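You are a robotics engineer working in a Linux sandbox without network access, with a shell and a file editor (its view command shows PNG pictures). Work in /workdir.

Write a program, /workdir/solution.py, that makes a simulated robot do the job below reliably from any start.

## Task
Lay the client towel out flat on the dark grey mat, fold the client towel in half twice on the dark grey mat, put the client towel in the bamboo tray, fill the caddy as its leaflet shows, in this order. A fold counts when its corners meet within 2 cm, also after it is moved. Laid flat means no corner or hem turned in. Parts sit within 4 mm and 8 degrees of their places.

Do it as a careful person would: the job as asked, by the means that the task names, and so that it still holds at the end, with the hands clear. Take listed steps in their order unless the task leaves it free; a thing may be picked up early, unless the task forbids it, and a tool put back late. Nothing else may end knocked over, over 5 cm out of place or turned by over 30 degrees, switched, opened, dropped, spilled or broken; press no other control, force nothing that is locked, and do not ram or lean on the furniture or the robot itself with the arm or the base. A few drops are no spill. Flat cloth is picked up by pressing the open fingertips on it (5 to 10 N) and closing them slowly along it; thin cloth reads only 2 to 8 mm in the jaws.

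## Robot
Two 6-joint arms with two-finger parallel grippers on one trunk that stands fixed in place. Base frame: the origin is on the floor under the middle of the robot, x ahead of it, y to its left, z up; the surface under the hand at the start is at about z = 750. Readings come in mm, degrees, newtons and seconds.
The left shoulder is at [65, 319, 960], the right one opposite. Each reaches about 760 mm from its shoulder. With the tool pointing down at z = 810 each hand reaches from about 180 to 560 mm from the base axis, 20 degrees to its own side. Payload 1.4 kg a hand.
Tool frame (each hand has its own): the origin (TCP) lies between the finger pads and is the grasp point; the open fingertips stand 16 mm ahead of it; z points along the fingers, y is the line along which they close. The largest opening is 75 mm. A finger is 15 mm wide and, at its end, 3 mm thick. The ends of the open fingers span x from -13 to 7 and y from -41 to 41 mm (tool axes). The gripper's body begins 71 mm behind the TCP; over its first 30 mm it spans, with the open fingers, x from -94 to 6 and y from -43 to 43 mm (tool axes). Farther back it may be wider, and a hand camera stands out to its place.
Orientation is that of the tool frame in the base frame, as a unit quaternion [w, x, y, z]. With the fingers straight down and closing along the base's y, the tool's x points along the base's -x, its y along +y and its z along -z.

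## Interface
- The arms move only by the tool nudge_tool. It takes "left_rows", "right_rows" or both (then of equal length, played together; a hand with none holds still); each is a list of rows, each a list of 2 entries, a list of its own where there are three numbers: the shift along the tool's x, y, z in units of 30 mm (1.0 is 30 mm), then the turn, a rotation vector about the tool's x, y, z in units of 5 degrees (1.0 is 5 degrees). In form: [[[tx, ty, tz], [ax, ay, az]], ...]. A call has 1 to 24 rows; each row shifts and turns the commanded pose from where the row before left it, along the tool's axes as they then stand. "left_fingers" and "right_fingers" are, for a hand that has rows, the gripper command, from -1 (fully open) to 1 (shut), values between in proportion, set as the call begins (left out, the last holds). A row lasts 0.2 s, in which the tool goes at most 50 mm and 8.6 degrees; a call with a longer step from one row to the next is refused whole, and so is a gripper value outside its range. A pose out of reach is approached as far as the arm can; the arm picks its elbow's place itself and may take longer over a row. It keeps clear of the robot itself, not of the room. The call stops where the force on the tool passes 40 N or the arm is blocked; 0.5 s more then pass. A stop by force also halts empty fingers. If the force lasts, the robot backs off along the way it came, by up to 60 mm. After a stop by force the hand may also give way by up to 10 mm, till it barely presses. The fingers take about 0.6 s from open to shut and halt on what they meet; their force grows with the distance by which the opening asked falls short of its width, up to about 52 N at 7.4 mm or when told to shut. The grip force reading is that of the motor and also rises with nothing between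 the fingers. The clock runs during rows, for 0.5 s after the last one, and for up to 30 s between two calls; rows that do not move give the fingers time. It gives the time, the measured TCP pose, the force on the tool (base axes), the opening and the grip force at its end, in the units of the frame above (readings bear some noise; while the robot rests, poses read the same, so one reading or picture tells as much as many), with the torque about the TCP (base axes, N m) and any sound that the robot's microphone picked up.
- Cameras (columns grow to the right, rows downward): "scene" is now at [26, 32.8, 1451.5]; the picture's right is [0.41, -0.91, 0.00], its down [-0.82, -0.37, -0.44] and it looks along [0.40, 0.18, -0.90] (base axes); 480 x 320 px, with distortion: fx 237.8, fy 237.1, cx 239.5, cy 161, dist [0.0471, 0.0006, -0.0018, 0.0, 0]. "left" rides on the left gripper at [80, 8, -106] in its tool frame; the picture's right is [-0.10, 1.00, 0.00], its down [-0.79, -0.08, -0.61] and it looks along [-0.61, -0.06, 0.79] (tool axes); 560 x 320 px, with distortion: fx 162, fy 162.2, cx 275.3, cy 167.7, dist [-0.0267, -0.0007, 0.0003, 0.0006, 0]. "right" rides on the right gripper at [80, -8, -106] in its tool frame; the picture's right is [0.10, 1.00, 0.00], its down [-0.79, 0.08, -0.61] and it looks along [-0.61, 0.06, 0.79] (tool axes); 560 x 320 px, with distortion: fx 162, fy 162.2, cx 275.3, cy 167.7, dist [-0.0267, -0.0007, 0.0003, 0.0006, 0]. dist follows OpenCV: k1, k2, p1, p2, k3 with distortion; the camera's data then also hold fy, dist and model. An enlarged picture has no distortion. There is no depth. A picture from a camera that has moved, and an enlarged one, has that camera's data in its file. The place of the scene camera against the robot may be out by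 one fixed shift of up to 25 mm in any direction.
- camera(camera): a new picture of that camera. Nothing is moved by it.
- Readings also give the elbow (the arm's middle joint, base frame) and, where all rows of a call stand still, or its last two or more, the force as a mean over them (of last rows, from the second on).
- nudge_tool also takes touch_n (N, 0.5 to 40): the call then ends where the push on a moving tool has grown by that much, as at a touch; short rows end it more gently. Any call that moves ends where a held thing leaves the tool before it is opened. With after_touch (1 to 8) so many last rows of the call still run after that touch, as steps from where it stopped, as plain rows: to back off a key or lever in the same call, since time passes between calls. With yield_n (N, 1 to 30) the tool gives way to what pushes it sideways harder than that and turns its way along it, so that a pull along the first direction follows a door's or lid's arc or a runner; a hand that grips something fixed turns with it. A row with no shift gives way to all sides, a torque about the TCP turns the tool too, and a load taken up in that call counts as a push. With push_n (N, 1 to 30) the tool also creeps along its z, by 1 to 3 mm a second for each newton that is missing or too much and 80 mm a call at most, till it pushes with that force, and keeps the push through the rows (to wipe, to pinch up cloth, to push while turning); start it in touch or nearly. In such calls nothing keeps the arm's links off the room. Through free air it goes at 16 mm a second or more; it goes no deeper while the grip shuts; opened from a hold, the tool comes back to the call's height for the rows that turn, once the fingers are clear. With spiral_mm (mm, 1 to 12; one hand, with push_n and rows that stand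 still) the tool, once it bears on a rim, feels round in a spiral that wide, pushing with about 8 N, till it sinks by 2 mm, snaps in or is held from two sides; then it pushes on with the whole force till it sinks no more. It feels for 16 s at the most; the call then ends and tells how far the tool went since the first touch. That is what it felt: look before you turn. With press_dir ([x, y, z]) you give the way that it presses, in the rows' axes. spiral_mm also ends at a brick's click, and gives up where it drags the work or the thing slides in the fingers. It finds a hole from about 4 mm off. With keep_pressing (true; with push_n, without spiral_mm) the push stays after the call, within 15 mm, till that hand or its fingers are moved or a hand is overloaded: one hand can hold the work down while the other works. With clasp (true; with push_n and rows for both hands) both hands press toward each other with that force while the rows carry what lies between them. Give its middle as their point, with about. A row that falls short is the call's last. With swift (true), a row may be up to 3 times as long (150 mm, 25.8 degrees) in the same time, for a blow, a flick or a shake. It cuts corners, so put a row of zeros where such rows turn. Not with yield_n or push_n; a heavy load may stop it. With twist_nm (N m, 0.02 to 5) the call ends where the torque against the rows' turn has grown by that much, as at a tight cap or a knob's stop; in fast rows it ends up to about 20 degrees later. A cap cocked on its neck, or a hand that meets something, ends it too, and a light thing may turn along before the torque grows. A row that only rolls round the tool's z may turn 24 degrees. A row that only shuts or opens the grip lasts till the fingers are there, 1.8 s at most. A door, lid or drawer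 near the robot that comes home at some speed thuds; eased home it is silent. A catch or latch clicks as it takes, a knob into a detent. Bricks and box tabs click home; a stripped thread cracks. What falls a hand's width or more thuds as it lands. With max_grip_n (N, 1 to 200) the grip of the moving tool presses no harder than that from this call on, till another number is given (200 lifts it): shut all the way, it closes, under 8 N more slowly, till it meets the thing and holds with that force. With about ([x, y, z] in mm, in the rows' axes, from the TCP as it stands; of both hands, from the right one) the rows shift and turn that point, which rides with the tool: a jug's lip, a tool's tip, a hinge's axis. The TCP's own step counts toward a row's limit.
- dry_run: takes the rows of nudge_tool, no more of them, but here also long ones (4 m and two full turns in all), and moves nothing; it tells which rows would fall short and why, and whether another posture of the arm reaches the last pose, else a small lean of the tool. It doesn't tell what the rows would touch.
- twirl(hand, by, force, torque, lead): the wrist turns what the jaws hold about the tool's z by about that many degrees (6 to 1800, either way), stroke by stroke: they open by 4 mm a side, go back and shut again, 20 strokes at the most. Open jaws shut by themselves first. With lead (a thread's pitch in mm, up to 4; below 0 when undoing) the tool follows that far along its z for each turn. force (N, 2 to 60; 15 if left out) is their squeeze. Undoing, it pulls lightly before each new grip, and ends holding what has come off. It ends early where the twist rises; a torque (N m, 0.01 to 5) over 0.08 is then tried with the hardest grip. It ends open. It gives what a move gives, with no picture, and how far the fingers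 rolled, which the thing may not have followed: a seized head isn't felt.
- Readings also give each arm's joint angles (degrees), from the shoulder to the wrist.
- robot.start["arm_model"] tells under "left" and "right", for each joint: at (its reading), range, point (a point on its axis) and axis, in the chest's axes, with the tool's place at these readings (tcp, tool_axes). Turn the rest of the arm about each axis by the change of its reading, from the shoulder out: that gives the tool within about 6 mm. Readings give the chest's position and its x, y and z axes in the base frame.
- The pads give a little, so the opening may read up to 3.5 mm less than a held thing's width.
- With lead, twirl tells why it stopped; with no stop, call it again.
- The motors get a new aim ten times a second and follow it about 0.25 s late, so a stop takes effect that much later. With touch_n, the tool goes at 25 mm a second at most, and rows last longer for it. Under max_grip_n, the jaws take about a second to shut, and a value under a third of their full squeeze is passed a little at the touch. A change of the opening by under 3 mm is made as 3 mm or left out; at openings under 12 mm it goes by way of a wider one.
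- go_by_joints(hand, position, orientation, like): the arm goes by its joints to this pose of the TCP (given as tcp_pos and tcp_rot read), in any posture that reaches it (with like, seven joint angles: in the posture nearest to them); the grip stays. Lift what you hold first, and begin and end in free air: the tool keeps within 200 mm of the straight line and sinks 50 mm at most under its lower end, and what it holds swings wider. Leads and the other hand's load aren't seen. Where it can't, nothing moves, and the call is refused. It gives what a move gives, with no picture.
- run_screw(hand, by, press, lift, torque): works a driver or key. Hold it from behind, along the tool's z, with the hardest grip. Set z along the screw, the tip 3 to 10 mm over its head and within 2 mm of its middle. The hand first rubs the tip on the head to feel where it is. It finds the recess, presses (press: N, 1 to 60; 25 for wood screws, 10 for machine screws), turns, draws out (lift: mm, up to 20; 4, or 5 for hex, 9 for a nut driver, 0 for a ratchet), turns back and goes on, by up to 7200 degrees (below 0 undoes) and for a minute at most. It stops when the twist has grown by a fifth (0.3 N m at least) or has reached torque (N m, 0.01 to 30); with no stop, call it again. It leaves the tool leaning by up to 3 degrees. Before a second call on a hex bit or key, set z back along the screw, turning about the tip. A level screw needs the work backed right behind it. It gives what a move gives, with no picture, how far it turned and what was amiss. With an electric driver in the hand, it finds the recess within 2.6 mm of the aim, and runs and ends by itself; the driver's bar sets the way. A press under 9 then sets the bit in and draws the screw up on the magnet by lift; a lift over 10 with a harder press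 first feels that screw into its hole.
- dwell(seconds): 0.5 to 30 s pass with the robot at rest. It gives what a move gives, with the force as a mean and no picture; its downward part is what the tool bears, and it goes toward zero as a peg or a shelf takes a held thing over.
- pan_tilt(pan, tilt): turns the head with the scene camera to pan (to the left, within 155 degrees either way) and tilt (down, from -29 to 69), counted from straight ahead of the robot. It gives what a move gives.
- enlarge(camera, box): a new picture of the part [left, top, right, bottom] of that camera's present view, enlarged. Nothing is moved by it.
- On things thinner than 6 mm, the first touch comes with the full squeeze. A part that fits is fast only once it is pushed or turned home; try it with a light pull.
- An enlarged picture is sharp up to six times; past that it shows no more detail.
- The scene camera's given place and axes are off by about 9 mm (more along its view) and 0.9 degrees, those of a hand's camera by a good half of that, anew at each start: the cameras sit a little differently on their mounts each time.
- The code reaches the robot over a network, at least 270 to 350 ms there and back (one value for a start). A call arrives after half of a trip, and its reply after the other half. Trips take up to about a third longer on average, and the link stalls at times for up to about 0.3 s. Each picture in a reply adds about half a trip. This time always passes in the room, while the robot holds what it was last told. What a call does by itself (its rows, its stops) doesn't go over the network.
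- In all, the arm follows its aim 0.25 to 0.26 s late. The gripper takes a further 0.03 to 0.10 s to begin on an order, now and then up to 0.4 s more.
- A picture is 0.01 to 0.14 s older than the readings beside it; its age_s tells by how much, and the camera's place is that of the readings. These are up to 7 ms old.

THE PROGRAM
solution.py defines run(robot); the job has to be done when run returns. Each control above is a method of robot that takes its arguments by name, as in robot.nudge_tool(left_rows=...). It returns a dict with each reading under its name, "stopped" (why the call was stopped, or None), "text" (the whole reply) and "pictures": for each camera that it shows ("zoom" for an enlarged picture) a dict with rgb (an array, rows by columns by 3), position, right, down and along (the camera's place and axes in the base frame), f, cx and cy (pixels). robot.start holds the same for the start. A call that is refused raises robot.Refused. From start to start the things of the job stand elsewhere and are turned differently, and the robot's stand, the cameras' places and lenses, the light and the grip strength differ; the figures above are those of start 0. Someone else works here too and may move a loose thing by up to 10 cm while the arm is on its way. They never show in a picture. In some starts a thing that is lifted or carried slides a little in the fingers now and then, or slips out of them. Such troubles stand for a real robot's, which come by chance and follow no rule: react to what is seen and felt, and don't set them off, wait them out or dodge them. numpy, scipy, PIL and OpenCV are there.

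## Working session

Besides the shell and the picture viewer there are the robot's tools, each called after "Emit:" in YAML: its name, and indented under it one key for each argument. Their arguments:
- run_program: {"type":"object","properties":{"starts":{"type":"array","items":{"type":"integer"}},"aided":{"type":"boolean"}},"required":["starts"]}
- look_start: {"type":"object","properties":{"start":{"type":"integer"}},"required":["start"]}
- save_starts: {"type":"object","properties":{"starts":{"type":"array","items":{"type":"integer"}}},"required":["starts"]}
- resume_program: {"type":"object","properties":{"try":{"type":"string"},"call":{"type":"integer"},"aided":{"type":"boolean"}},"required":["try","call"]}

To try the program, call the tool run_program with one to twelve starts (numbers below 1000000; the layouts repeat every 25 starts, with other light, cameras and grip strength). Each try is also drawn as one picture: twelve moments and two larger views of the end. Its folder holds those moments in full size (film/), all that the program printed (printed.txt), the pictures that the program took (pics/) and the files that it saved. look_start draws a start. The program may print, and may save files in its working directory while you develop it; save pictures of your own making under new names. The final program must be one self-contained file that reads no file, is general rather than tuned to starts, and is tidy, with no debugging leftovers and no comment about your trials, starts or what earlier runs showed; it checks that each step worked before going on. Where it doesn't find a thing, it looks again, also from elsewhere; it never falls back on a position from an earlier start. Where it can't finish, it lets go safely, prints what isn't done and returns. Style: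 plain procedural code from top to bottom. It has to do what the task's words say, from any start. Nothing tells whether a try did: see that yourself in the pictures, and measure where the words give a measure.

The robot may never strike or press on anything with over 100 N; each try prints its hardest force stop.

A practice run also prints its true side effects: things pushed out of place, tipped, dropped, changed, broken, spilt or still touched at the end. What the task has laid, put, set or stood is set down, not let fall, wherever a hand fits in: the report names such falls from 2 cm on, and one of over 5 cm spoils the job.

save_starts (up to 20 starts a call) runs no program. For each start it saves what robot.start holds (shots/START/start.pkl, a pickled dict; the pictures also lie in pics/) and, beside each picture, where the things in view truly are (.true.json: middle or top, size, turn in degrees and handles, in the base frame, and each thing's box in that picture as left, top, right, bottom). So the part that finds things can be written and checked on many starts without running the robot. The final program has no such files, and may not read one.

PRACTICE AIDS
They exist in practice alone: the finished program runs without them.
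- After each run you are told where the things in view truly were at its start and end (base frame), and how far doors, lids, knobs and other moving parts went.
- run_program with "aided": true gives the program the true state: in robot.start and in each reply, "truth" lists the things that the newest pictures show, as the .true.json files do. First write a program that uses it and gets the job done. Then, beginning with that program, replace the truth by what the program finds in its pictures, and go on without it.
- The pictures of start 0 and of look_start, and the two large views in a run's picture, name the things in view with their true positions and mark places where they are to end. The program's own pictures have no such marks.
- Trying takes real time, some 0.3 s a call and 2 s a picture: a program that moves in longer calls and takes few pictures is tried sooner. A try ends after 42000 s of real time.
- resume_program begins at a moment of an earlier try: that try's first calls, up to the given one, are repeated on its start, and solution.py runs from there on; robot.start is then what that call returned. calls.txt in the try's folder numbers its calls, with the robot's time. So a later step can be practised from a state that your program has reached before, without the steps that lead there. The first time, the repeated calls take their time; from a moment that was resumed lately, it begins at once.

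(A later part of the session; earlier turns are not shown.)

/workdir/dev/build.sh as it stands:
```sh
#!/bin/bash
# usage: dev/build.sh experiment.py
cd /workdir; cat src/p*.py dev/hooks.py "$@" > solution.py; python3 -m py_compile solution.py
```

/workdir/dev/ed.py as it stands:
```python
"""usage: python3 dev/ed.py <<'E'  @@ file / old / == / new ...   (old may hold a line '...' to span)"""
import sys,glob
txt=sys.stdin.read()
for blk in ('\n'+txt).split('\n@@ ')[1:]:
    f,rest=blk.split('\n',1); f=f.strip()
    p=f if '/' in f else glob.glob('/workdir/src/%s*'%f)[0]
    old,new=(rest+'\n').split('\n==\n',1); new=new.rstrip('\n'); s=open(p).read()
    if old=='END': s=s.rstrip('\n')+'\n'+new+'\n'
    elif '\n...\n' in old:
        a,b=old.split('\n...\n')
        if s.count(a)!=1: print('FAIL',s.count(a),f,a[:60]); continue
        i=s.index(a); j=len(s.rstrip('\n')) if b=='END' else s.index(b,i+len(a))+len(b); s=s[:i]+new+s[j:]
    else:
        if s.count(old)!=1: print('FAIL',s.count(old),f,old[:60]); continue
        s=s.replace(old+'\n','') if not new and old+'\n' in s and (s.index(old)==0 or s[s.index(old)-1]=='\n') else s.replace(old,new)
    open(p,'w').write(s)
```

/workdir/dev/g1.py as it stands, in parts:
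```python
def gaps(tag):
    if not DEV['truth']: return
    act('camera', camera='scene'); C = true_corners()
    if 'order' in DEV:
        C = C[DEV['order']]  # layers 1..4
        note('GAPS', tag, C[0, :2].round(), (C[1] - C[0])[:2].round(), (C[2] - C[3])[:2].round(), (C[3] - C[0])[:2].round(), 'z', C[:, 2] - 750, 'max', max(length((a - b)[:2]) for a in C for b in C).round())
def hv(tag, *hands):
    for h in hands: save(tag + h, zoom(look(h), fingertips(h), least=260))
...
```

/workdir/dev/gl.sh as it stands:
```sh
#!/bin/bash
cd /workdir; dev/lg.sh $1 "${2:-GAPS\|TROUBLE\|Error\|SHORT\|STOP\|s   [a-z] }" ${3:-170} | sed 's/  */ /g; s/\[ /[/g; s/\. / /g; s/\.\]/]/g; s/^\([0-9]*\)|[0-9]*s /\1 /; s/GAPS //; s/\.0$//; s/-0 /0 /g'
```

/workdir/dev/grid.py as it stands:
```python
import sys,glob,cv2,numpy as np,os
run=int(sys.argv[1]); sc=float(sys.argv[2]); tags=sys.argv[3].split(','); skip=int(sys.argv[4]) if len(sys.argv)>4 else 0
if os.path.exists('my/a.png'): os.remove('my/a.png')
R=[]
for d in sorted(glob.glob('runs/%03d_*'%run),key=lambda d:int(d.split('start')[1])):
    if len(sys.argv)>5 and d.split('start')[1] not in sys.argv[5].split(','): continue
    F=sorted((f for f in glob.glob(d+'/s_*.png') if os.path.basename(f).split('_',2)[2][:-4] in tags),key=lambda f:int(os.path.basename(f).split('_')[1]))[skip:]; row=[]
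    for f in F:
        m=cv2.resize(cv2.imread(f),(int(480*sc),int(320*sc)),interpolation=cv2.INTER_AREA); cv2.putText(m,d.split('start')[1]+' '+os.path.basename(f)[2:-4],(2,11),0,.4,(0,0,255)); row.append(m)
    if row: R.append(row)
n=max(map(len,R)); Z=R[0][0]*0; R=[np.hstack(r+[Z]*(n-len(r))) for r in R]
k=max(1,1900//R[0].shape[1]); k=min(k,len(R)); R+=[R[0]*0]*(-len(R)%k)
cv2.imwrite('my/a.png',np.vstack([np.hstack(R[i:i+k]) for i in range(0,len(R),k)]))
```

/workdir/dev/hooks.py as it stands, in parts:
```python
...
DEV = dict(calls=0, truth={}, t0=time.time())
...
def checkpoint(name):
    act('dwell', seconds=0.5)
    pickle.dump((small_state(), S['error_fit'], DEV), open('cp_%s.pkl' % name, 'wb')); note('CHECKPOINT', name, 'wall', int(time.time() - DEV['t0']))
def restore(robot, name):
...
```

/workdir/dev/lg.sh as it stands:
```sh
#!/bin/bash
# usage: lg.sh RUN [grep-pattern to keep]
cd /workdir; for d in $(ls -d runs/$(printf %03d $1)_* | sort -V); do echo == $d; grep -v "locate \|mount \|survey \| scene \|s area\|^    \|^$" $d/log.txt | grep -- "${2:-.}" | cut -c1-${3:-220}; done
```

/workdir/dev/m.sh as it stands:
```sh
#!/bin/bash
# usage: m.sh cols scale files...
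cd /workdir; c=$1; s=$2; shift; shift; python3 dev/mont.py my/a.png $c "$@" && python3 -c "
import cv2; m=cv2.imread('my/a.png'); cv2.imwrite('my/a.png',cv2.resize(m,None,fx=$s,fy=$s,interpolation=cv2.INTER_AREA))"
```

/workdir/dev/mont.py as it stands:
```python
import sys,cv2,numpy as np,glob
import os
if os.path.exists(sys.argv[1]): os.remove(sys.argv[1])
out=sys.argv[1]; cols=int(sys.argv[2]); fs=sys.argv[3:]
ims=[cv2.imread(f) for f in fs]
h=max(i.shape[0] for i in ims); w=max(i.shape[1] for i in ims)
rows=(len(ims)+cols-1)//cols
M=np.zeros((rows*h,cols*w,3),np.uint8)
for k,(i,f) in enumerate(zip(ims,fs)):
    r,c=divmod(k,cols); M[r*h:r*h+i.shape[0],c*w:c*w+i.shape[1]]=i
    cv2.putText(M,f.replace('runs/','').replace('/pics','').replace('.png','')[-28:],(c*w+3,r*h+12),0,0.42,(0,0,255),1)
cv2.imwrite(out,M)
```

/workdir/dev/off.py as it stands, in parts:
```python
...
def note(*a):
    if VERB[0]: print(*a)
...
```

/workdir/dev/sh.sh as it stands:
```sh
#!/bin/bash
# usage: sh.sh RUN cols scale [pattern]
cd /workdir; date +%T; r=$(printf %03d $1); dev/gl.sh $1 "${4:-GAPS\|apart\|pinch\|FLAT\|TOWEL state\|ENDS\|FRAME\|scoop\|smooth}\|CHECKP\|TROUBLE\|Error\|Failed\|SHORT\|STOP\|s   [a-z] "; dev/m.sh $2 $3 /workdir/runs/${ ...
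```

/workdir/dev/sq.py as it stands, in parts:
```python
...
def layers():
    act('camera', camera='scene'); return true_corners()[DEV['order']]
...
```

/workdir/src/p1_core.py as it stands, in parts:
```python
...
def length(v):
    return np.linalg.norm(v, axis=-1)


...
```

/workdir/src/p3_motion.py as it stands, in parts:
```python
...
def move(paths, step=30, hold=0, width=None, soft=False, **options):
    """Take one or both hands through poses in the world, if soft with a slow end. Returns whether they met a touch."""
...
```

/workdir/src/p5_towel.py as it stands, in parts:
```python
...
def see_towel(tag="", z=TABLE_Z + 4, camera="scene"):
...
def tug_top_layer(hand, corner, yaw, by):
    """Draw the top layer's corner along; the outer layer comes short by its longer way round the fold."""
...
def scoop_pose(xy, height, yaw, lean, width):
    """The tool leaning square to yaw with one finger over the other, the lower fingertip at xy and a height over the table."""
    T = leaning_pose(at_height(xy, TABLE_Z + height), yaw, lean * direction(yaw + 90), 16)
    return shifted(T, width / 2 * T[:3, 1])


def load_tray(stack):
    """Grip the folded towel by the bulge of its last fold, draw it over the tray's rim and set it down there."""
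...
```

```bash
cd /workdir && dev/gl.sh 76 "GAPS fold\|GAPS f2open\|GAPS t\|TUG\|VARIANT\|TROUBLE\|Error\|Failed\|SHORT" 130 | grep -v "time is up"
```

```text
== runs/076_start25
69 TROUBLE the fingers did not get hold of the oil
98 TROUBLE a move was stopped: stopped in row 4 (left hand): the held thing left the tool; the commanded pose is now the meas
129 TROUBLE a move was stopped: stopped in row 4 (left hand): the held thing left the tool; the commanded pose is now the mea
163 TROUBLE the fingers did not get hold of the oil
248 SHORT ["right hand out of reach, approached as far as the arm can: row 1 (row 1: the arm can't take that pose from this p
255 VARIANT 25 140
436 fold1 [261 440] [-7 7] [-4 12] [6 -384] z [3 8 17 3] max 391
457 f2open [260 425] [-7 7] [1 113] [1 -102] z [3 8 15 27] max 113
467 fold2 [260 425] [-7 8] [3 16] [-4 -4] z [3 8 12 25] max 16
476 TUG [1.3 18.7]
488 tugged [261 429] [-7 7] [4 3] [-6 7] z [3 8 13 20] max 10
524 tray [279 -126] [-6 4] [9 16] [-10 -10] z [7 12 17 25] max 18
== runs/076_start26
109 VARIANT 26 145
417 fold1 [323 447] [-9 2] [-6 1] [-6 -386] z [3 6 13 4] max 388
438 f2open [313 412] [-9 0] [-3 107] [4 -104] z [3 7 37 29] max 107
449 fold2 [313 414] [-9 0] [-5 9] [3 2] z [3 7 16 22] max 13
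458 TUG [-6.9 9.7]
470 tugged [314 409] [-8 5] [2 -1] [-4 16] z [3 8 11 17] max 16
506 tray [346 -119] [-9 2] [4 10] [-7 -3] z [7 11 17 24] max 11
== runs/076_start27
153 VARIANT 27 140
413 fold1 [308 442] [-8 0] [-1 1] [5 -386] z [3 10 21 3] max 387
434 f2open [305 424] [-9 -5] [6 31] [-10 -22] z [3 6 9 20] max 31
445 fold2 [305 424] [-9 -5] [6 31] [-10 -22] z [3 6 9 20] max 31
454 TUG [5.6 31.2]
467 tugged [306 427] [-9 -5] [-2 6] [-3 4] z [3 7 10 21] max 16
503 tray [338 -119] [-12 -10] [5 23] [-12 -21] z [7 11 16 24] max 24
== runs/076_start28
133 VARIANT 28 145
== runs/076_start29
160 VARIANT 29 140
428 fold1 [266 408] [18 15] [-9 15] [15 -388] z [3 8 15 3] max 403
449 f2open [260 392] [17 9] [-17 29] [25 -20] z [3 10 15 46] max 34
459 fold2 [260 392] [17 9] [-8 14] [15 -5] z [3 10 14 25] max 19
468 TUG [-7.2 19 ]
480 tugged [262 398] [16 8] [2 10] [5 -1] z [3 9 14 26] max 18
489 TUG [2.4 14.7]
501 tugged [263 401] [16 8] [-1 6] [8 3] z [3 9 14 23] max 18
536 tray [293 -124] [13 2] [4 18] [-2 -16] z [7 14 18 25] max 23
== runs/076_start30
79 VARIANT 30 145
150 SHORT ['right hand out of reach, approached as far as the arm can: row 16 (row 16: joint 4 at its end (1 is at the should
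151 SHORT ['right hand out of reach, approached as far as the arm can: row 3 (row 3: joint 4 at its end (1 is at the shoulder
277 SHORT ["right hand out of reach, approached as far as the arm can: row 5 (row 5: the arm would meet the robot's body; sho
278 SHORT ["right hand out of reach, approached as far as the arm can: row 1 (row 1: the arm would meet the robot's body; sho
279 SHORT ["right hand out of reach, approached as far as the arm can: row 1 (row 1: the arm would meet the robot's body; sho
280 SHORT ["right hand out of reach, approached as far as the arm can: row 1 (row 1: the arm would meet the robot's body; sho
281 SHORT ["right hand out of reach, approached as far as the arm can: row 1 (row 1: the arm would meet the robot's body; sho
282 SHORT ["right hand out of reach, approached as far as the arm can: row 1 (row 1: the arm would meet the robot's body; sho
283 SHORT ["right hand out of reach, approached as far as the arm can: row 1 (row 1: the arm would meet the robot's body; sho
284 SHORT ["right hand out of reach, approached as far as the arm can: row 1 (row 1: the arm would meet the robot's body; sho
285 SHORT ["right hand out of reach, approached as far as the arm can: row 1 (row 1: the arm would meet the robot's body; sho
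286 SHORT ["right hand out of reach, approached as far as the arm can: row 1 (row 1: the arm would meet the robot's body; sho
287 SHORT ["right hand out of reach, approached as far as the arm can: row 1 (row 1: the arm would meet the robot's body; sho
288 SHORT ["right hand out of reach, approached as far as the arm can: row 1 (row 1: the arm would meet the robot's body; sho
288 TROUBLE an arm cannot follow its way
301 SHORT ["right hand out of reach, approached as far as the arm can: row 5 (row 5: the arm would meet the robot's body; sho
302 SHORT ["right hand out of reach, approached as far as the arm can: row 1 (row 1: the arm would meet the robot's body; sho
303 SHORT ["right hand out of reach, approached as far as the arm can: row 1 (row 1: the arm would meet the robot's body; sho
304 SHORT ["right hand out of reach, approached as far as the arm can: row 1 (row 1: the arm would meet the robot's body; sho
305 SHORT ["right hand out of reach, approached as far as the arm can: row 1 (row 1: the arm would meet the robot's body; sho
306 SHORT ["right hand out of reach, approached as far as the arm can: row 1 (row 1: the arm would meet the robot's body; sho
307 SHORT ["right hand out of reach, approached as far as the arm can: row 1 (row 1: the arm would meet the robot's body; sho
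308 SHORT ["right hand out of reach, approached as far as the arm can: row 1 (row 1: the arm would meet the robot's body; sho
309 SHORT ["right hand out of reach, approached as far as the arm can: row 1 (row 1: the arm would meet the robot's body; sho
310 SHORT ["right hand out of reach, approached as far as the arm can: row 1 (row 1: the arm would meet the robot's body; sho
311 SHORT ["right hand out of reach, approached as far as the arm can: row 1 (row 1: the arm would meet the robot's body; sho
312 SHORT ["right hand out of reach, approached as far as the arm can: row 1 (row 1: the arm would meet the robot's body; sho
312 TROUBLE an arm cannot follow its way
574 TROUBLE a move was stopped: stopped in row 24 (right hand): the arm was blocked; the commanded pose is now the measured 
<run_path>.Failed: a move was stopped: stopped in row 3 (right hand): the arm was blocked; the commanded pose is now the measured 
== runs/076_start31
80 VARIANT 31 140
193 TROUBLE the left hand pinched up no ridge
== runs/076_start33
123 VARIANT 33 140
== runs/076_start34
75 VARIANT 34 145
467 TROUBLE a move was stopped: stopped in row 5 (left hand): the arm was blocked; the commanded pose is now the measured on
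556 fold1 [274 312] [-8 2] [-13 2] [15 -388] z [3 8 15 3] max 390
579 f2open [269 293] [-8 2] [-7 47] [5 -33] z [3 7 13 53] max 47
590 fold2 [269 293] [-8 2] [-2 21] [0 -6] z [3 8 14 22] max 21
== runs/076_start35
76 VARIANT 35 140
383 fold1 [311 433] [-8 4] [-4 2] [9 -384] z [6 14 16 3] max 388
404 f2open [307 417] [-7 3] [0 103] [-2 -91] z [7 16 33 27] max 103
415 fold2 [307 418] [-8 3] [0 18] [-6 -3] z [3 8 13 20] max 18
424 TUG [1.3 17 ]
437 tugged [312 436] [-7 4] [8 25] [-12 -10] z [3 8 14 20] max 26
446 TUG [8.3 24.3]
458 tugged [320 446] [-7 5] [12 20] [-15 -4] z [3 8 14 19] max 23
494 tray [327 -125] [-7 2] [9 23] [-14 -18] z [7 13 20 24] max 25
== runs/076_start36
79 VARIANT 36 145
148 TROUBLE the left hand has no hold on the towel
327 fold1 [294 463] [-9 1] [-31 7] [21 -388] z [3 9 3 3] max 390
349 f2open [287 441] [-9 1] [-19 109] [21 -94] z [3 10 22 26] max 111
361 fold2 [287 441] [-9 1] [-25 11] [24 5] z [3 10 16 24] max 33
370 TUG [-27.3 8.7]
382 tugged [287 444] [-9 3] [0 12] [-1 6] z [3 9 15 22] max 18
391 TUG [-2.3 9 ]
404 tugged [288 445] [-9 4] [1 11] [-1 8] z [3 10 15 22] max 19
442 tray [303 -135] [-10 1] [3 21] [-5 -2] z [7 13 17 25] max 21
== runs/076_start41
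80 SHORT ["right hand out of reach, approached as far as the arm can: row 1 (row 1: the arm can't take that pose from this po
87 VARIANT 41 140
191 TROUBLE the right hand pinched up no ridge
319 fold1 [290 410] [-10 -3] [-11 -4] [5 -389] z [3 10 11 3] max 394
340 f2open [288 392] [-10 -3] [-15 28] [11 -45] z [3 9 44 51] max 46
351 fold2 [288 392] [-10 -3] [-13 20] [11 -11] z [3 9 14 22] max 23
360 TUG [-14.8 20.5]
373 tugged [288 396] [-10 -3] [8 8] [-8 -0] z [3 8 14 21] max 15
382 TUG [4.9 9.8]
395 tugged [290 398] [-10 -3] [-1 -2] [0 8] z [3 8 14 22] max 15
430 tray [309 -136] [-7 1] [1 10] [-1 -4] z [7 13 17 27] max 10
```

```bash
cd /workdir && python3 dev/grid.py 76 0.28 state && python3 -c "
import cv2; m=cv2.imread('my/a.png'); print(m.shape)"; for d in runs/076_*; do echo -n "${d#*start}: "; grep -h "LAY\|TOWEL tail\|CHECKPOINT flat\|TROUBLE" $d/log.txt | awk '{printf "%s ", ($2=="LAY"? substr($3,1,1) substr($4,1,1) : ($2=="TOWEL"? "D" : ($2=="TROUBLE"?"!":"FLAT")))}'; echo; done
```

```text
(1068, 1608, 3)
25: ! ! ! ! D cT hT FLAT 
26: D D cT D cT hT FLAT 
27: D cT hT cT hT FLAT 
28: D cT hT cT hT cT hT D cT hT FLAT 
29: D cT D cT hT FLAT 
30: D cT D cT cF ! cF ! D cT D cT D cT ! 
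31: D cT hT ! cT hT D cT hT cT hT cT hT 
33: D cT hT cT hT cT hT D cT hT cT 
34: D cT hT cT hT cT hT D cT ! hT FLAT 
35: D cT hT cT hT cT FLAT 
36: D cT ! D cT hT FLAT 
41: D cT hT ! cT hT FLAT 
```

View /workdir/my/a.png

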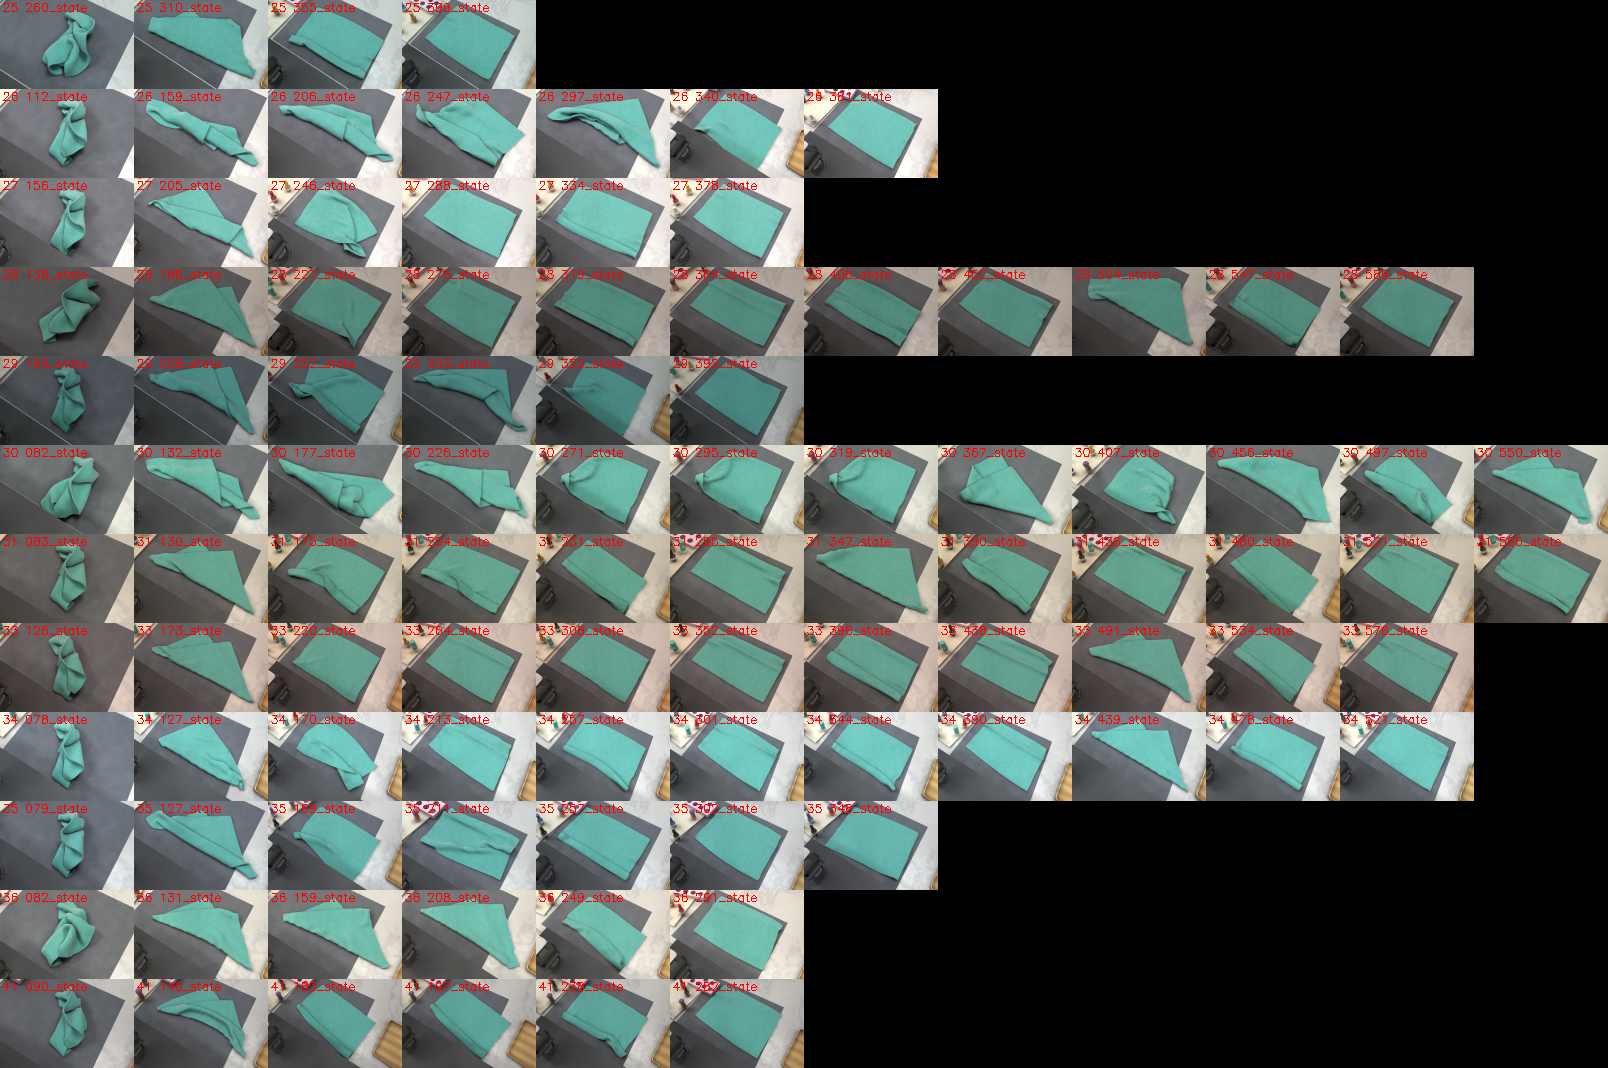

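```bash
cd /workdir && L=""; for p in 27:288 28:275 28:364 28:457 31:295 31:436 31:521 33:264 33:308 33:352 33:576 34:213 34:301 35:211 35:302; do s=${p%:*}; c=${p#*:}; L="$L runs/076_start$s/s_${c}_state.png"; echo -n "$p "; grep -h "^$c|" runs/076_start$s/log.txt | grep "TOWEL\|FLAT?" | sed 's/.*TOWEL state//; s/.*FLAT? \[[^]]*\]//; s/  */ /g; s/, /,/g' | tr '\n' ' ' | cut -c1-210; echo; done; dev/m.sh 5 0.8 $(for f in $L; do echo /workdir/$f; done)
```

```text
27:288  [[335,38,753],[337,425,753],[541,429,753],[542,42,756]] open 0.85 top 764.0 sides [387. 204. 387. 207.]  [246.2 383.2 244.2 396.1] [True,True,True,True] 13.72 -3.81 

28:275  [[261,87,753],[263,485,761],[532,483,753],[540,96,754]] open 0.95 top 769.0 sides [398. 269. 387. 279.]  [280.5 385.6 269.3 400. ] [True,True,True,True] 13.4 -10.2 

28:364  [[513,98,753],[499,493,753],[293,496,757],[300,99,760]] open 0.81 top 777.0 sides [395. 206. 397. 213.]  [245.9 400.6 238.6 397.7] [True,True,True,True] 8.47 -22.21 

28:457 
31:295  [[301,43,753],[298,437,755],[504,437,757],[507,53,760]] open 0.8 top 778.0 sides [394. 206. 384. 206.]  [238.6 399.3 234.3 396.7] [True,True,True,True] 8.85 -14.2 

31:436  [[544,60,756],[555,441,756],[273,444,757],[276,51,758]] open 0.89 top 772.0 sides [381. 282. 393. 268.]  [272.9 384.5 282.5 395.8] [True,True,True,True] 15.72 -22.26 

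31:521  [[259,48,753],[281,444,754],[538,435,753],[542,44,753]] open 0.96 top 771.0 sides [397. 257. 391. 283.]  [284.9 390. 258.1 399.7] [True,True,True,True] 12.86 -11.07 

33:264  [[510,45,754],[535,434,753],[253,449,753],[242,52,762]] open 0.96 top 769.0 sides [390. 282. 397. 268.]  [267.9 389. 282.7 396.2] [True,True,True,True] 10.23 -22.4 

33:308  [[221,49,753],[232,437,754],[486,432,753],[468,35,753]] open 0.92 top 763.0 sides [388. 254. 397. 247.]  [266.1 397.4 272.3 388.6] [True,True,True,True] 8.85 -11.65 

33:352  [[278,52,754],[281,442,754],[482,441,753],[494,47,753]] open 0.81 top 771.0 sides [390. 201. 394. 216.]  [245.9 393.5 240.2 391.1] [True,True,True,True] 8.06 -25.49 

33:576  [[247,43,753],[261,442,753],[530,431,753],[526,38,753]] open 0.97 top 771.0 sides [399. 269. 393. 279.]  [279.7 392.3 268. 398. ] [True,True,True,True] 9.07 -15.67 

34:213  [[222,-85,754],[250,311,755],[471,293,753],[503,-85,755]] open 0.92 top 772.0 sides [398. 222. 379. 281.]  [282.9 389.7 239.9 397.4] [True,True,True,True] 16.28 -9.13 

34:301  [[491,-80,753],[520,313,753],[250,327,756],[223,-67,757]] open 0.96 top 771.0 sides [394. 271. 395. 269.]  [268.3 392.5 271.3 396.6] [True,True,True,True] 17.81 -15.61 

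35:211  [[536,49,753],[536,428,753],[304,434,753],[315,45,754]] open 0.8 top 778.0 sides [379. 232. 389. 221.]  [224.2 380.4 246.6 395.5] [True,True,True,True] 20.74 -15.27 

35:302  [[255,51,753],[277,441,765],[544,436,753],[535,51,756]] open 0.97 top 768.0 sides [391. 267. 385. 280.]  [284.4 386. 266.9 395.8] [True,True,False,True] 16.68 -20.21 
[ WARN:0@0.020] global loadsave.cpp:275 findDecoder imread_('/workdir/runs/076_start28/s_457_state.png'): can't open/read file: check file path/integrity
Traceback (most recent call last):
  File "/workdir/dev/mont.py", line 6, in <module>
    h=max(i.shape[0] for i in ims); w=max(i.shape[1] for i in ims)
  File "/workdir/dev/mont.py", line 6, in <genexpr>
    h=max(i.shape[0] for i in ims); w=max(i.shape[1] for i in ims)
          ^^^^^^^
AttributeError: 'NoneType' object has no attribute 'shape'
```

View /workdir/my/a.png

```text
The path /workdir/my/a.png does not exist. Please provide a valid path.
```

```bash
cd /workdir; L=""; for p in 27:288 28:275 28:364 31:295 31:436 31:521 33:264 33:308 33:352 33:576 34:213 34:301 35:211 35:302 41:282; do s=${p%:*}; c=${p#*:}; L="$L /workdir/runs/076_start$s/s_${c}_state.png"; done; dev/m.sh 5 0.8 $L
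```

```text
(no output)
```

View /workdir/my/a.png

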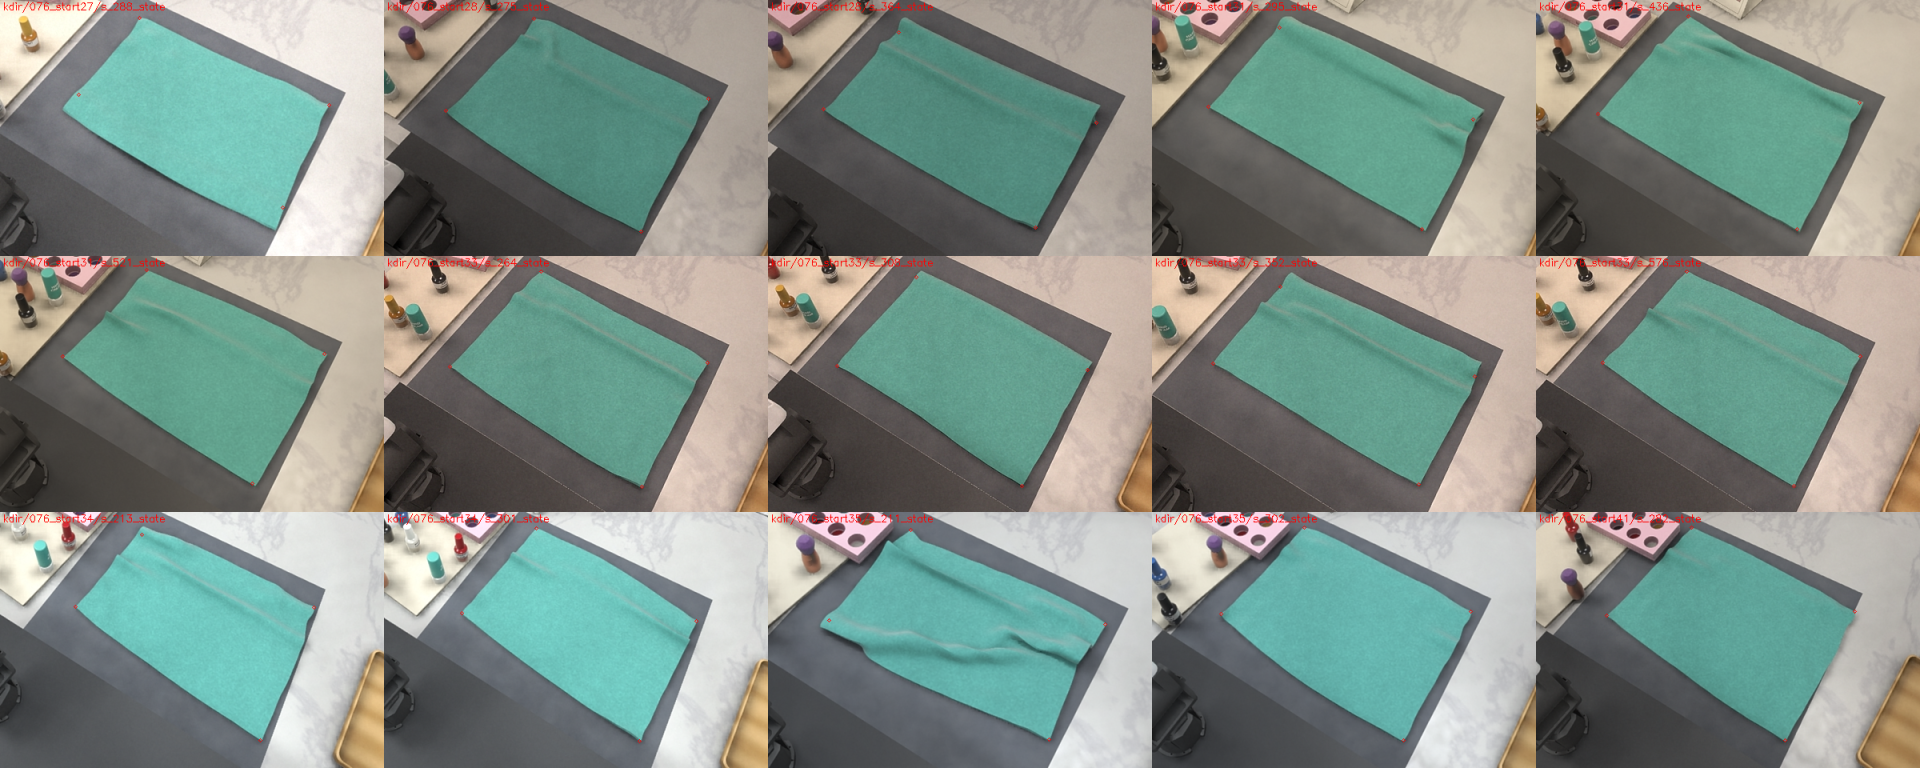

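```bash
cd /workdir && python3 dev/ed.py <<'E'
@@ p5
    move({"right": [scoop_pose(fold + 15 * way, 45, yaw, 55, 8), scoop_pose([end[0], fold[1] - 150], 48, 0, 55, 8),
                    scoop_pose(end + [0, 30], 45, 0, 50, 8), scoop_pose(end, 10, 0, 45, 8)]}, step=12, soft=True)
==
    ln, h = DEV.get("lean", 20), DEV.get("h", 58)  # dev
    move({"right": [scoop_pose(fold + 15 * way, 25, yaw, 55, 8), scoop_pose(end + [0, 275], h, 0, ln, 8),
                    scoop_pose(end + [0, 45], h, 0, ln, 8), scoop_pose(end, 10, 0, 45, 8)]}, step=12, soft=True)
E
cat > dev/r.py <<'E'
def run(robot):
    restore(robot, 'swept'); DEV['stop'] = robot.start['time'] + 330
    try:
        t = see_towel('fold2', 762); gaps('before')
        load_tray(t); gaps('tray'); checkpoint('tray')
        for _ in range(2):
            C = layers()[:, :2]; by = C[:3].mean(0) - C[3]
            if length(by) < 7: break
            note('  TUG', by); tug_top_layer('right', C[3], 0, by); gaps('tugged'); hv('t', 'right')
    except Exception:
        note(traceback.format_exc()[-600:])
E
dev/build.sh dev/g1.py dev/sq.py dev/r.py; grep -v "SEEN\|FLAT?\|locate\|TOWEL" runs/076_start30/log.txt | awk -F'|' '($1>=271 && $1<=277) || $1>=550' | cut -c1-330 | head -20; grep -B4 "arm was blocked" runs/076_start34/log.txt | cut -c1-220 | head -8; grep -h -B2 "no ridge" runs/076_start{31,41}/log.txt | cut -c1-200; sed -n '574,578p' runs/076_start30/calls.txt | cut -c1-300
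```

```text
271|602s hems [(0.65, array([198.,  33.]), array([214., 386.])), (0.08, array([198.,  33.]), array([442., 325.]))]
271|602s LAY corners False
277|620s SHORT ["right hand out of reach, approached as far as the arm can: row 5 (row 5: the arm would meet the robot's body; short by 4.0 mm and 0.0 degrees)"]
550|1229s hems [(0.84, array([445.,  64.]), array([245., 403.])), (0.26, array([253., -40.]), array([460., 251.]))]
550|1229s LAY corners True
559|1254s pinch right [425.9  70.3 766. ] [161.7   0.    0. ] [1.3 1.1 6.3] [0.9 0.  2.7] shut [ 2.3 -5.   2.8] w 4.7
567|1276s pinch left [248.1 383.7 766. ] [-81.   0.   0.] [-1.9 -0.1  0.3] [-2.1 -0.2  0. ] shut [-1.8  0.  -0.2] w 3.6
571|1293s STOP stopped in row 24 (right hand): the arm was blocked; the commanded pose is now the measured one
574|1302s TROUBLE a move was stopped: stopped in row 24 (right hand): the arm was blocked; the commanded pose is now the measured one
577|1308s STOP stopped in row 3 (right hand): the arm was blocked; the commanded pose is now the measured one
578|1310s  1149, in put_towel_down
<run_path>.Failed: a move was stopped: stopped in row 3 (right hand): the arm was blocked; the commanded pose is now the measured one
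447|1022s pinch right [461.6  18.4 765. ] [-9.7 19.7 -3.4] [-1.2  0.   4.8] [-2.1 -0.5  1.6] shut [0.6 1.3 1.9] w 2.7
450|1032s locate left [-25.2  -8.8   2.1   0.4  -2.5   3.6] [ 0.7 -1.7  1.5 -0.2 -0.1  0. ] [80] 1
455|1044s pinch left [266.  319.9 766. ] [-85.5   0.    0. ] [-1.1  1.   0.7] [-1.4  1.   0.3] shut [0.3 1.1 0.3] w 3.2
458|1053s TOWEL sheet [[563, -75, 797], [569, 315, 814], [532, 313, 1078], [548, -69, 1056]] open 0.18 top 1080.0 sides [390.  37. 382.  17.]
467|1073s STOP stopped in row 5 (left hand): the arm was blocked; the commanded pose is now the measured one
467|1073s TROUBLE a move was stopped: stopped in row 5 (left hand): the arm was blocked; the commanded pose is now the measured one
188|411s locate left [ 7.4  9.9  4.4  1.5 -3.6 -3.6] [-0.1 -0.9  0.5 -0.1 -0.   0. ] [78] 0
193|423s pinch left [442.5 406.7 766. ] [-86.8   0.    0. ] [ 0.1 -0.5  5.9] [-0.3  0.   3.9] shut [1.6 2.4 4.7] w 0.0
193|423s TROUBLE the left hand pinched up no ridge
--
186|380s locate right [-0.9 -2.8  0.7 -1.  -1.4  4. ] [ 0.5  1.2  2.2  0.2  0.1 -0. ] [45] 2
191|393s pinch right [402.6 -11.9 766. ] [79.6  0.   0. ] [ 0.2 -0.1  5.2] [ 0.5 -0.8  3.5] shut [ 0.7 -1.7  3.3] w 2.1
191|393s TROUBLE the right hand pinched up no ridge
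574 1302.1 s nudge_tool
575 1303.8 s nudge_tool
576 1306.2 s nudge_tool
577 1308.5 s nudge_tool
578 1310.5 s go_by_joints
```

Emit:
resume_program:
  try: "072_start5"
  call: 303
  aided: true

```text
start 5: the program ran to its end; ended at 741 s after 55 calls; force stops 0; side effects: towel tray was pushed out of place; picture: runs/077_start5/film.png
truly, at the start (base frame, mm): client towel middle [281.0, 161.0, 780.0], its own corners [[181.0, 144.0, 753.0], [311.0, 174.0, 753.0], [417.0, 168.0, 753.0], [174.0, 161.0, 792.0]], 18% lying open; dark grey mat top [380.0, 250.0, 750.0], turned -90.0 degrees; bamboo tray top [340.0, -19.0, 754.0], turned -80.0 degrees; manicure caddy middle [464.0, 684.0, 770.0], turned 7.0 degrees; base coat bottle middle [264.0, 700.0, 797.0], turned -6.0 degrees; cherry polish bottle middle [479.0, 529.0, 797.0], turned -80.0 degrees; top coat bottle middle [207.0, 574.0, 797.0], turned -41.0 degrees; nail prep bottle middle [428.0, 533.0, 797.0], turned -52.0 degrees; small oil bottle middle [353.0, 568.0, 797.0], turned -30.0 degrees; hand cream tube middle [200.0, 675.0, 800.0], turned 124.0 degrees; nail dusting brush middle [263.0, 515.0, 796.0], turned -93.0 degrees; bamboo tray middle [340.0, -19.0, 760.0], turned -80.0 degrees; caddy board middle [338.0, 603.0, 754.0], turned -94.0 degrees
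truly, at the end (base frame, mm): client towel middle [375.0, -201.0, 766.0], its own corners [[301.0, -114.0, 782.0], [307.0, -110.0, 757.0], [300.0, -109.0, 763.0], [302.0, -105.0, 769.0]], 26% lying open; dark grey mat top [380.0, 250.0, 750.0], turned -90.0 degrees; bamboo tray top [381.0, -225.0, 754.0], turned -3.0 degrees; manicure caddy middle [464.0, 684.0, 770.0], turned 7.0 degrees; base coat bottle middle [264.0, 700.0, 797.0], turned -6.0 degrees; cherry polish bottle middle [479.0, 529.0, 797.0], turned -80.0 degrees; top coat bottle middle [207.0, 574.0, 797.0], turned -41.0 degrees; nail prep bottle middle [428.0, 533.0, 797.0], turned -52.0 degrees; small oil bottle middle [353.0, 568.0, 797.0], turned -30.0 degrees; hand cream tube middle [200.0, 675.0, 800.0], turned 124.0 degrees; nail dusting brush middle [263.0, 515.0, 796.0], turned -93.0 degrees; bamboo tray middle [381.0, -225.0, 760.0], turned -3.0 degrees; caddy board middle [338.0, 603.0, 754.0], turned -94.0 degrees
```

```bash
cd /workdir && dev/sh.sh 77 3 0.7
```

```text
00:37:38
== runs/077_start5
306 before [273 401] [-8 0] [3 18] [-9 -7] z [3 9 14 20] max 18
317 scoop [293 210] [160 205] 0.0 2.96 w 9
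323 tray [278 -133] [-7 0] [2 21] [-9 -17] z [7 13 19 24] max 21
324 CHECKPOINT tray wall 109
334 pinch right [295 -183 766] [0 0 0] [-0.8 -0.6 22.8] [-1 -0.2 21.3] shut [-1.8 -0.5 19.7] w 5
339 tugged [284 -121] [-7 1] [3 16] [-9 -12] z [7 13 19 24] max 16
351 pinch right [301 -166 766] [0 0 0] [-0.6 -0.3 21.7] [-0.9 -0.4 20.2] shut [-1.1 -0.1 18.4] w 5.2
356 tugged [287 -116] [-7 1] [1 9] [-6 -4] z [7 13 19 32] max 9
```

```bash
cd /workdir && python3 dev/ed.py <<'E'
@@ p5
    ln, h = DEV.get("lean", 20), DEV.get("h", 58)  # dev
    move({"right": [scoop_pose(fold + 15 * way, 25, yaw, 55, 8), scoop_pose(end + [0, 275], h, 0, ln, 8),
                    scoop_pose(end + [0, 45], h, 0, ln, 8), scoop_pose(end, 10, 0, 45, 8)]}, step=12, soft=True)
==
    move({"right": [scoop_pose(fold + 15 * way, 45, yaw, 55, 8), scoop_pose(end + [0, 275], 48, 0, 50, 8),
                    scoop_pose(end + [0, 30], 45, 0, 50, 8), scoop_pose(end, 10, 0, 45, 8)]}, step=12, soft=True)
E
cat dev/off.py | head -30; grep -n "^def " src/p2_vision.py; sed -n '/^def prepare/,/^def has_colour/p' src/p2_vision.py | head -70; sed -n '/^def has_colour/,/^def /p' src/p2_vision.py
```

```text
import pickle,glob,sys,os,time
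for f in sorted(glob.glob('/workdir/src/p*.py')): exec(compile(open(f).read(),f,'exec'))
np.set_printoptions(precision=1, suppress=True, linewidth=200)
VERB=[True]
def note(*a):
    if VERB[0]: print(*a)
def init_off(start):
    S.clear(); S.update(reply=start,sightings={h:[] for h in SIDE},error_fit={},white={},scene_fix=np.eye(4))
    S['given_mount']={h:np.linalg.inv(read_pose(h))@given_pose(start['pictures'][h]) for h in SIDE}; S['mount']=dict(S['given_mount'])
def show(view,names=('mat','caddy','tray'),pts=None,txt=''):
    m=np.ascontiguousarray(view['rgb'][...,::-1])
    for n in names:
        P,N,z=RIMS[n]
        for u in project(view,apply(flat_pose(S[n],z),P)):
            if abs(u).max()<2000 and 0<=u[0]<m.shape[1]-1 and 0<=u[1]<m.shape[0]-1: m[int(u[1]+.5),int(u[0]+.5)]=(0,0,255)
        for u in find_edges(view,view['pose'],n,S[n],8)[1]: m[int(u[1]+.5),int(u[0]+.5)]=(0,255,0)
    if pts is not None:
        for u in pts: cv2.circle(m,(int(u[0]),int(u[1])),3,(255,0,255))
    cv2.putText(m,txt,(3,12),0,.45,(0,0,255))
    return m
def sheet(ims,cols=3,out='/workdir/my/a.png'):
    h=max(i.shape[0] for i in ims); w=max(i.shape[1] for i in ims)
    M=np.zeros(((len(ims)+cols-1)//cols*h,cols*w,3),np.uint8)
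    for k,i in enumerate(ims):
        r,c=divmod(k,cols); M[r*h:r*h+i.shape[0],c*w:c*w+i.shape[1]]=i if i.ndim==3 else i[...,None]
    cv2.imwrite(out,M)
def classes(view):
    m=np.zeros(view['rgb'].shape,np.uint8)
    for n,c in dict(mat=(120,60,60),table=(200,200,200),caddy=(255,0,255),tray=(0,160,255),towel=(160,200,0)).items(): m[has_colour(view['image'],n)]=c
    return m
4:def given_pose(picture):
9:def prepare(camera, picture):
33:def gripper_mask(view):
46:def project(view, points, camera_pose=None):
59:def rays(view, pixels):
67:def on_plane(view, pixels, z):
72:def sample(image, pixels):
79:def hue_saturation_value(colours):
84:def has_colour(colours, name):
90:def shows(view, colours, name):
115:def biggest_patch(mask):
120:def rectangle_rim(size, spacing, inset):
131:def rim_of(name):
148:def search_flat(view, name, yaws, cell, band):
169:def frame_of(name, place):
174:def find_edges(view, camera_pose, name, place, reach):
208:def fit_edges(views, setting, covariance, reaches):
238:def match_regions(view, mean, covariance):
259:def fit_hand(view):
277:def locate_hand(view):
286:def best_of(matches):
290:def fit_scene_camera(views):
307:def map_regions(view):
318:def fit_camera_mount(view, width):
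def prepare(camera, picture):
    """Add the camera's pose in the world and the colours relative to the table top to a picture."""
    view = dict(picture, camera=camera)
    if camera == "scene":
        view["pose"] = S["scene_fix"] @ given_pose(picture)
    else:
        view["reading"] = given_pose(picture) @ np.linalg.inv(S["given_mount"][camera])
        view["pose"] = to_world(camera, view["reading"]) @ S["mount"][camera]
    view["image"] = cv2.GaussianBlur(picture["rgb"].astype(np.float32), (0, 0), 0.8)
    if camera not in S["white"]:
        x, y = np.meshgrid(np.arange(250, 750, 8), np.arange(-350, 350, 8))
        colours = sample(view["image"], project(view, at_height(np.c_[x.ravel(), y.ravel()], TABLE_Z)))
        colours = colours[colours.min(1) > 0.7 * colours.max(1)]
        level = colours.sum(1) / np.percentile(colours.sum(1), 93)
        S["white"][camera] = np.median(colours[level > 0.75], 0)
        if S["white"][camera].max() > 240:  # overexposed: go by the mat
            S["white"][camera] = np.median(colours[(level > 0.35) & (level < 0.75)], 0) / [.505, .53, .568]
    view["image"] /= S["white"][camera]
    view["bare"] = view["image"].copy()
    if camera != "scene":
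        view["image"][gripper_mask(view)] = np.nan
    return view


def gripper_mask(view):
    """The pixels of a hand's picture that its own gripper covers."""
    half = opening(view["camera"]) / 2
    parts = [[[x, y, z] for x, z in ((10, -69), (10, -110), (-94, -69), (-94, -170)) for y in (-46, 46)]]
    for sign in (1, -1):
        parts += [[[x, sign * (half + y), z] for z, back, thick in FINGER[k:k + 2] for x in (7.5, back) for y in (-1.5, thick + 1.5)]
                  for k in range(len(FINGER) - 1)]
    mask = np.zeros(view["rgb"].shape[:2], np.uint8)
    for part in parts:
        cv2.fillConvexPoly(mask, cv2.convexHull(project(view, part, S["mount"][view["camera"]]).astype(np.int32)), 1)
    return cv2.dilate(mask, np.ones((3, 3), np.uint8)) > 0


def project(view, points, camera_pose=None):
    T = view["pose"] if camera_pose is None else camera_pose
    local = (np.asarray(points, float) - T[:3, 3]) @ T[:3, :3]
    flat = local[..., :2] / np.maximum(local[..., 2:], 1.0)
    if view.get("dist") is not None:
        k1, k2, p1, p2 = view["dist"][:4]
        x, y = np.clip(flat[..., 0], -3, 3), np.clip(flat[..., 1], -3, 3)
        r2 = np.minimum(x * x + y * y, 7.0)
        skew = np.stack([2 * p1 * x * y + p2 * (r2 + 2 * x * x), p1 * (r2 + 2 * y * y) + 2 * p2 * x * y], -1)
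        flat = flat * (1 + k1 * r2 + k2 * r2 * r2)[..., None] + skew
    return flat * [view["f"], view.get("fy", view["f"])] + [view["cx"], view["cy"]]


def rays(view, pixels):
    """Directions through pixels, in the camera's own axes."""
    K = np.array([[view["f"], 0, view["cx"]], [0, view.get("fy", view["f"]), view["cy"]], [0, 0, 1]])
    dist = np.zeros(5) if view.get("dist") is None else np.asarray(view["dist"], float)
    flat = cv2.undistortPoints(np.asarray(pixels, float).reshape(-1, 1, 2), K, dist)
    return at_height(flat.reshape(np.shape(pixels)), 1)


def on_plane(view, pixels, z):
    eye, ways = view["pose"][:3, 3], rays(view, pixels) @ view["pose"][:3, :3].T
    return eye + ways * (z - eye[2]) / ways[..., 2:]


def sample(image, pixels):
    """The image's values at the pixels; NaN outside of it."""
    grid = np.clip(pixels, -9999, 9999).astype(np.float32).reshape(len(pixels), -1, 2)
    values = cv2.remap(np.asarray(image, np.float32), grid, None, cv2.INTER_LINEAR, borderValue=(np.nan,) * 4)
    return values.reshape(np.shape(pixels)[:-1] + np.shape(image)[2:])


def has_colour(colours, name):
    hue, spread, saturations, values = COLOURS[name]
    h, s, v = hue_saturation_value(colours)
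    return (abs(wrap(h - hue)) <= spread) & (s >= saturations[0]) & (s <= saturations[1]) & (v > values[0]) & (v < values[1])


def shows(view, colours, name):
```

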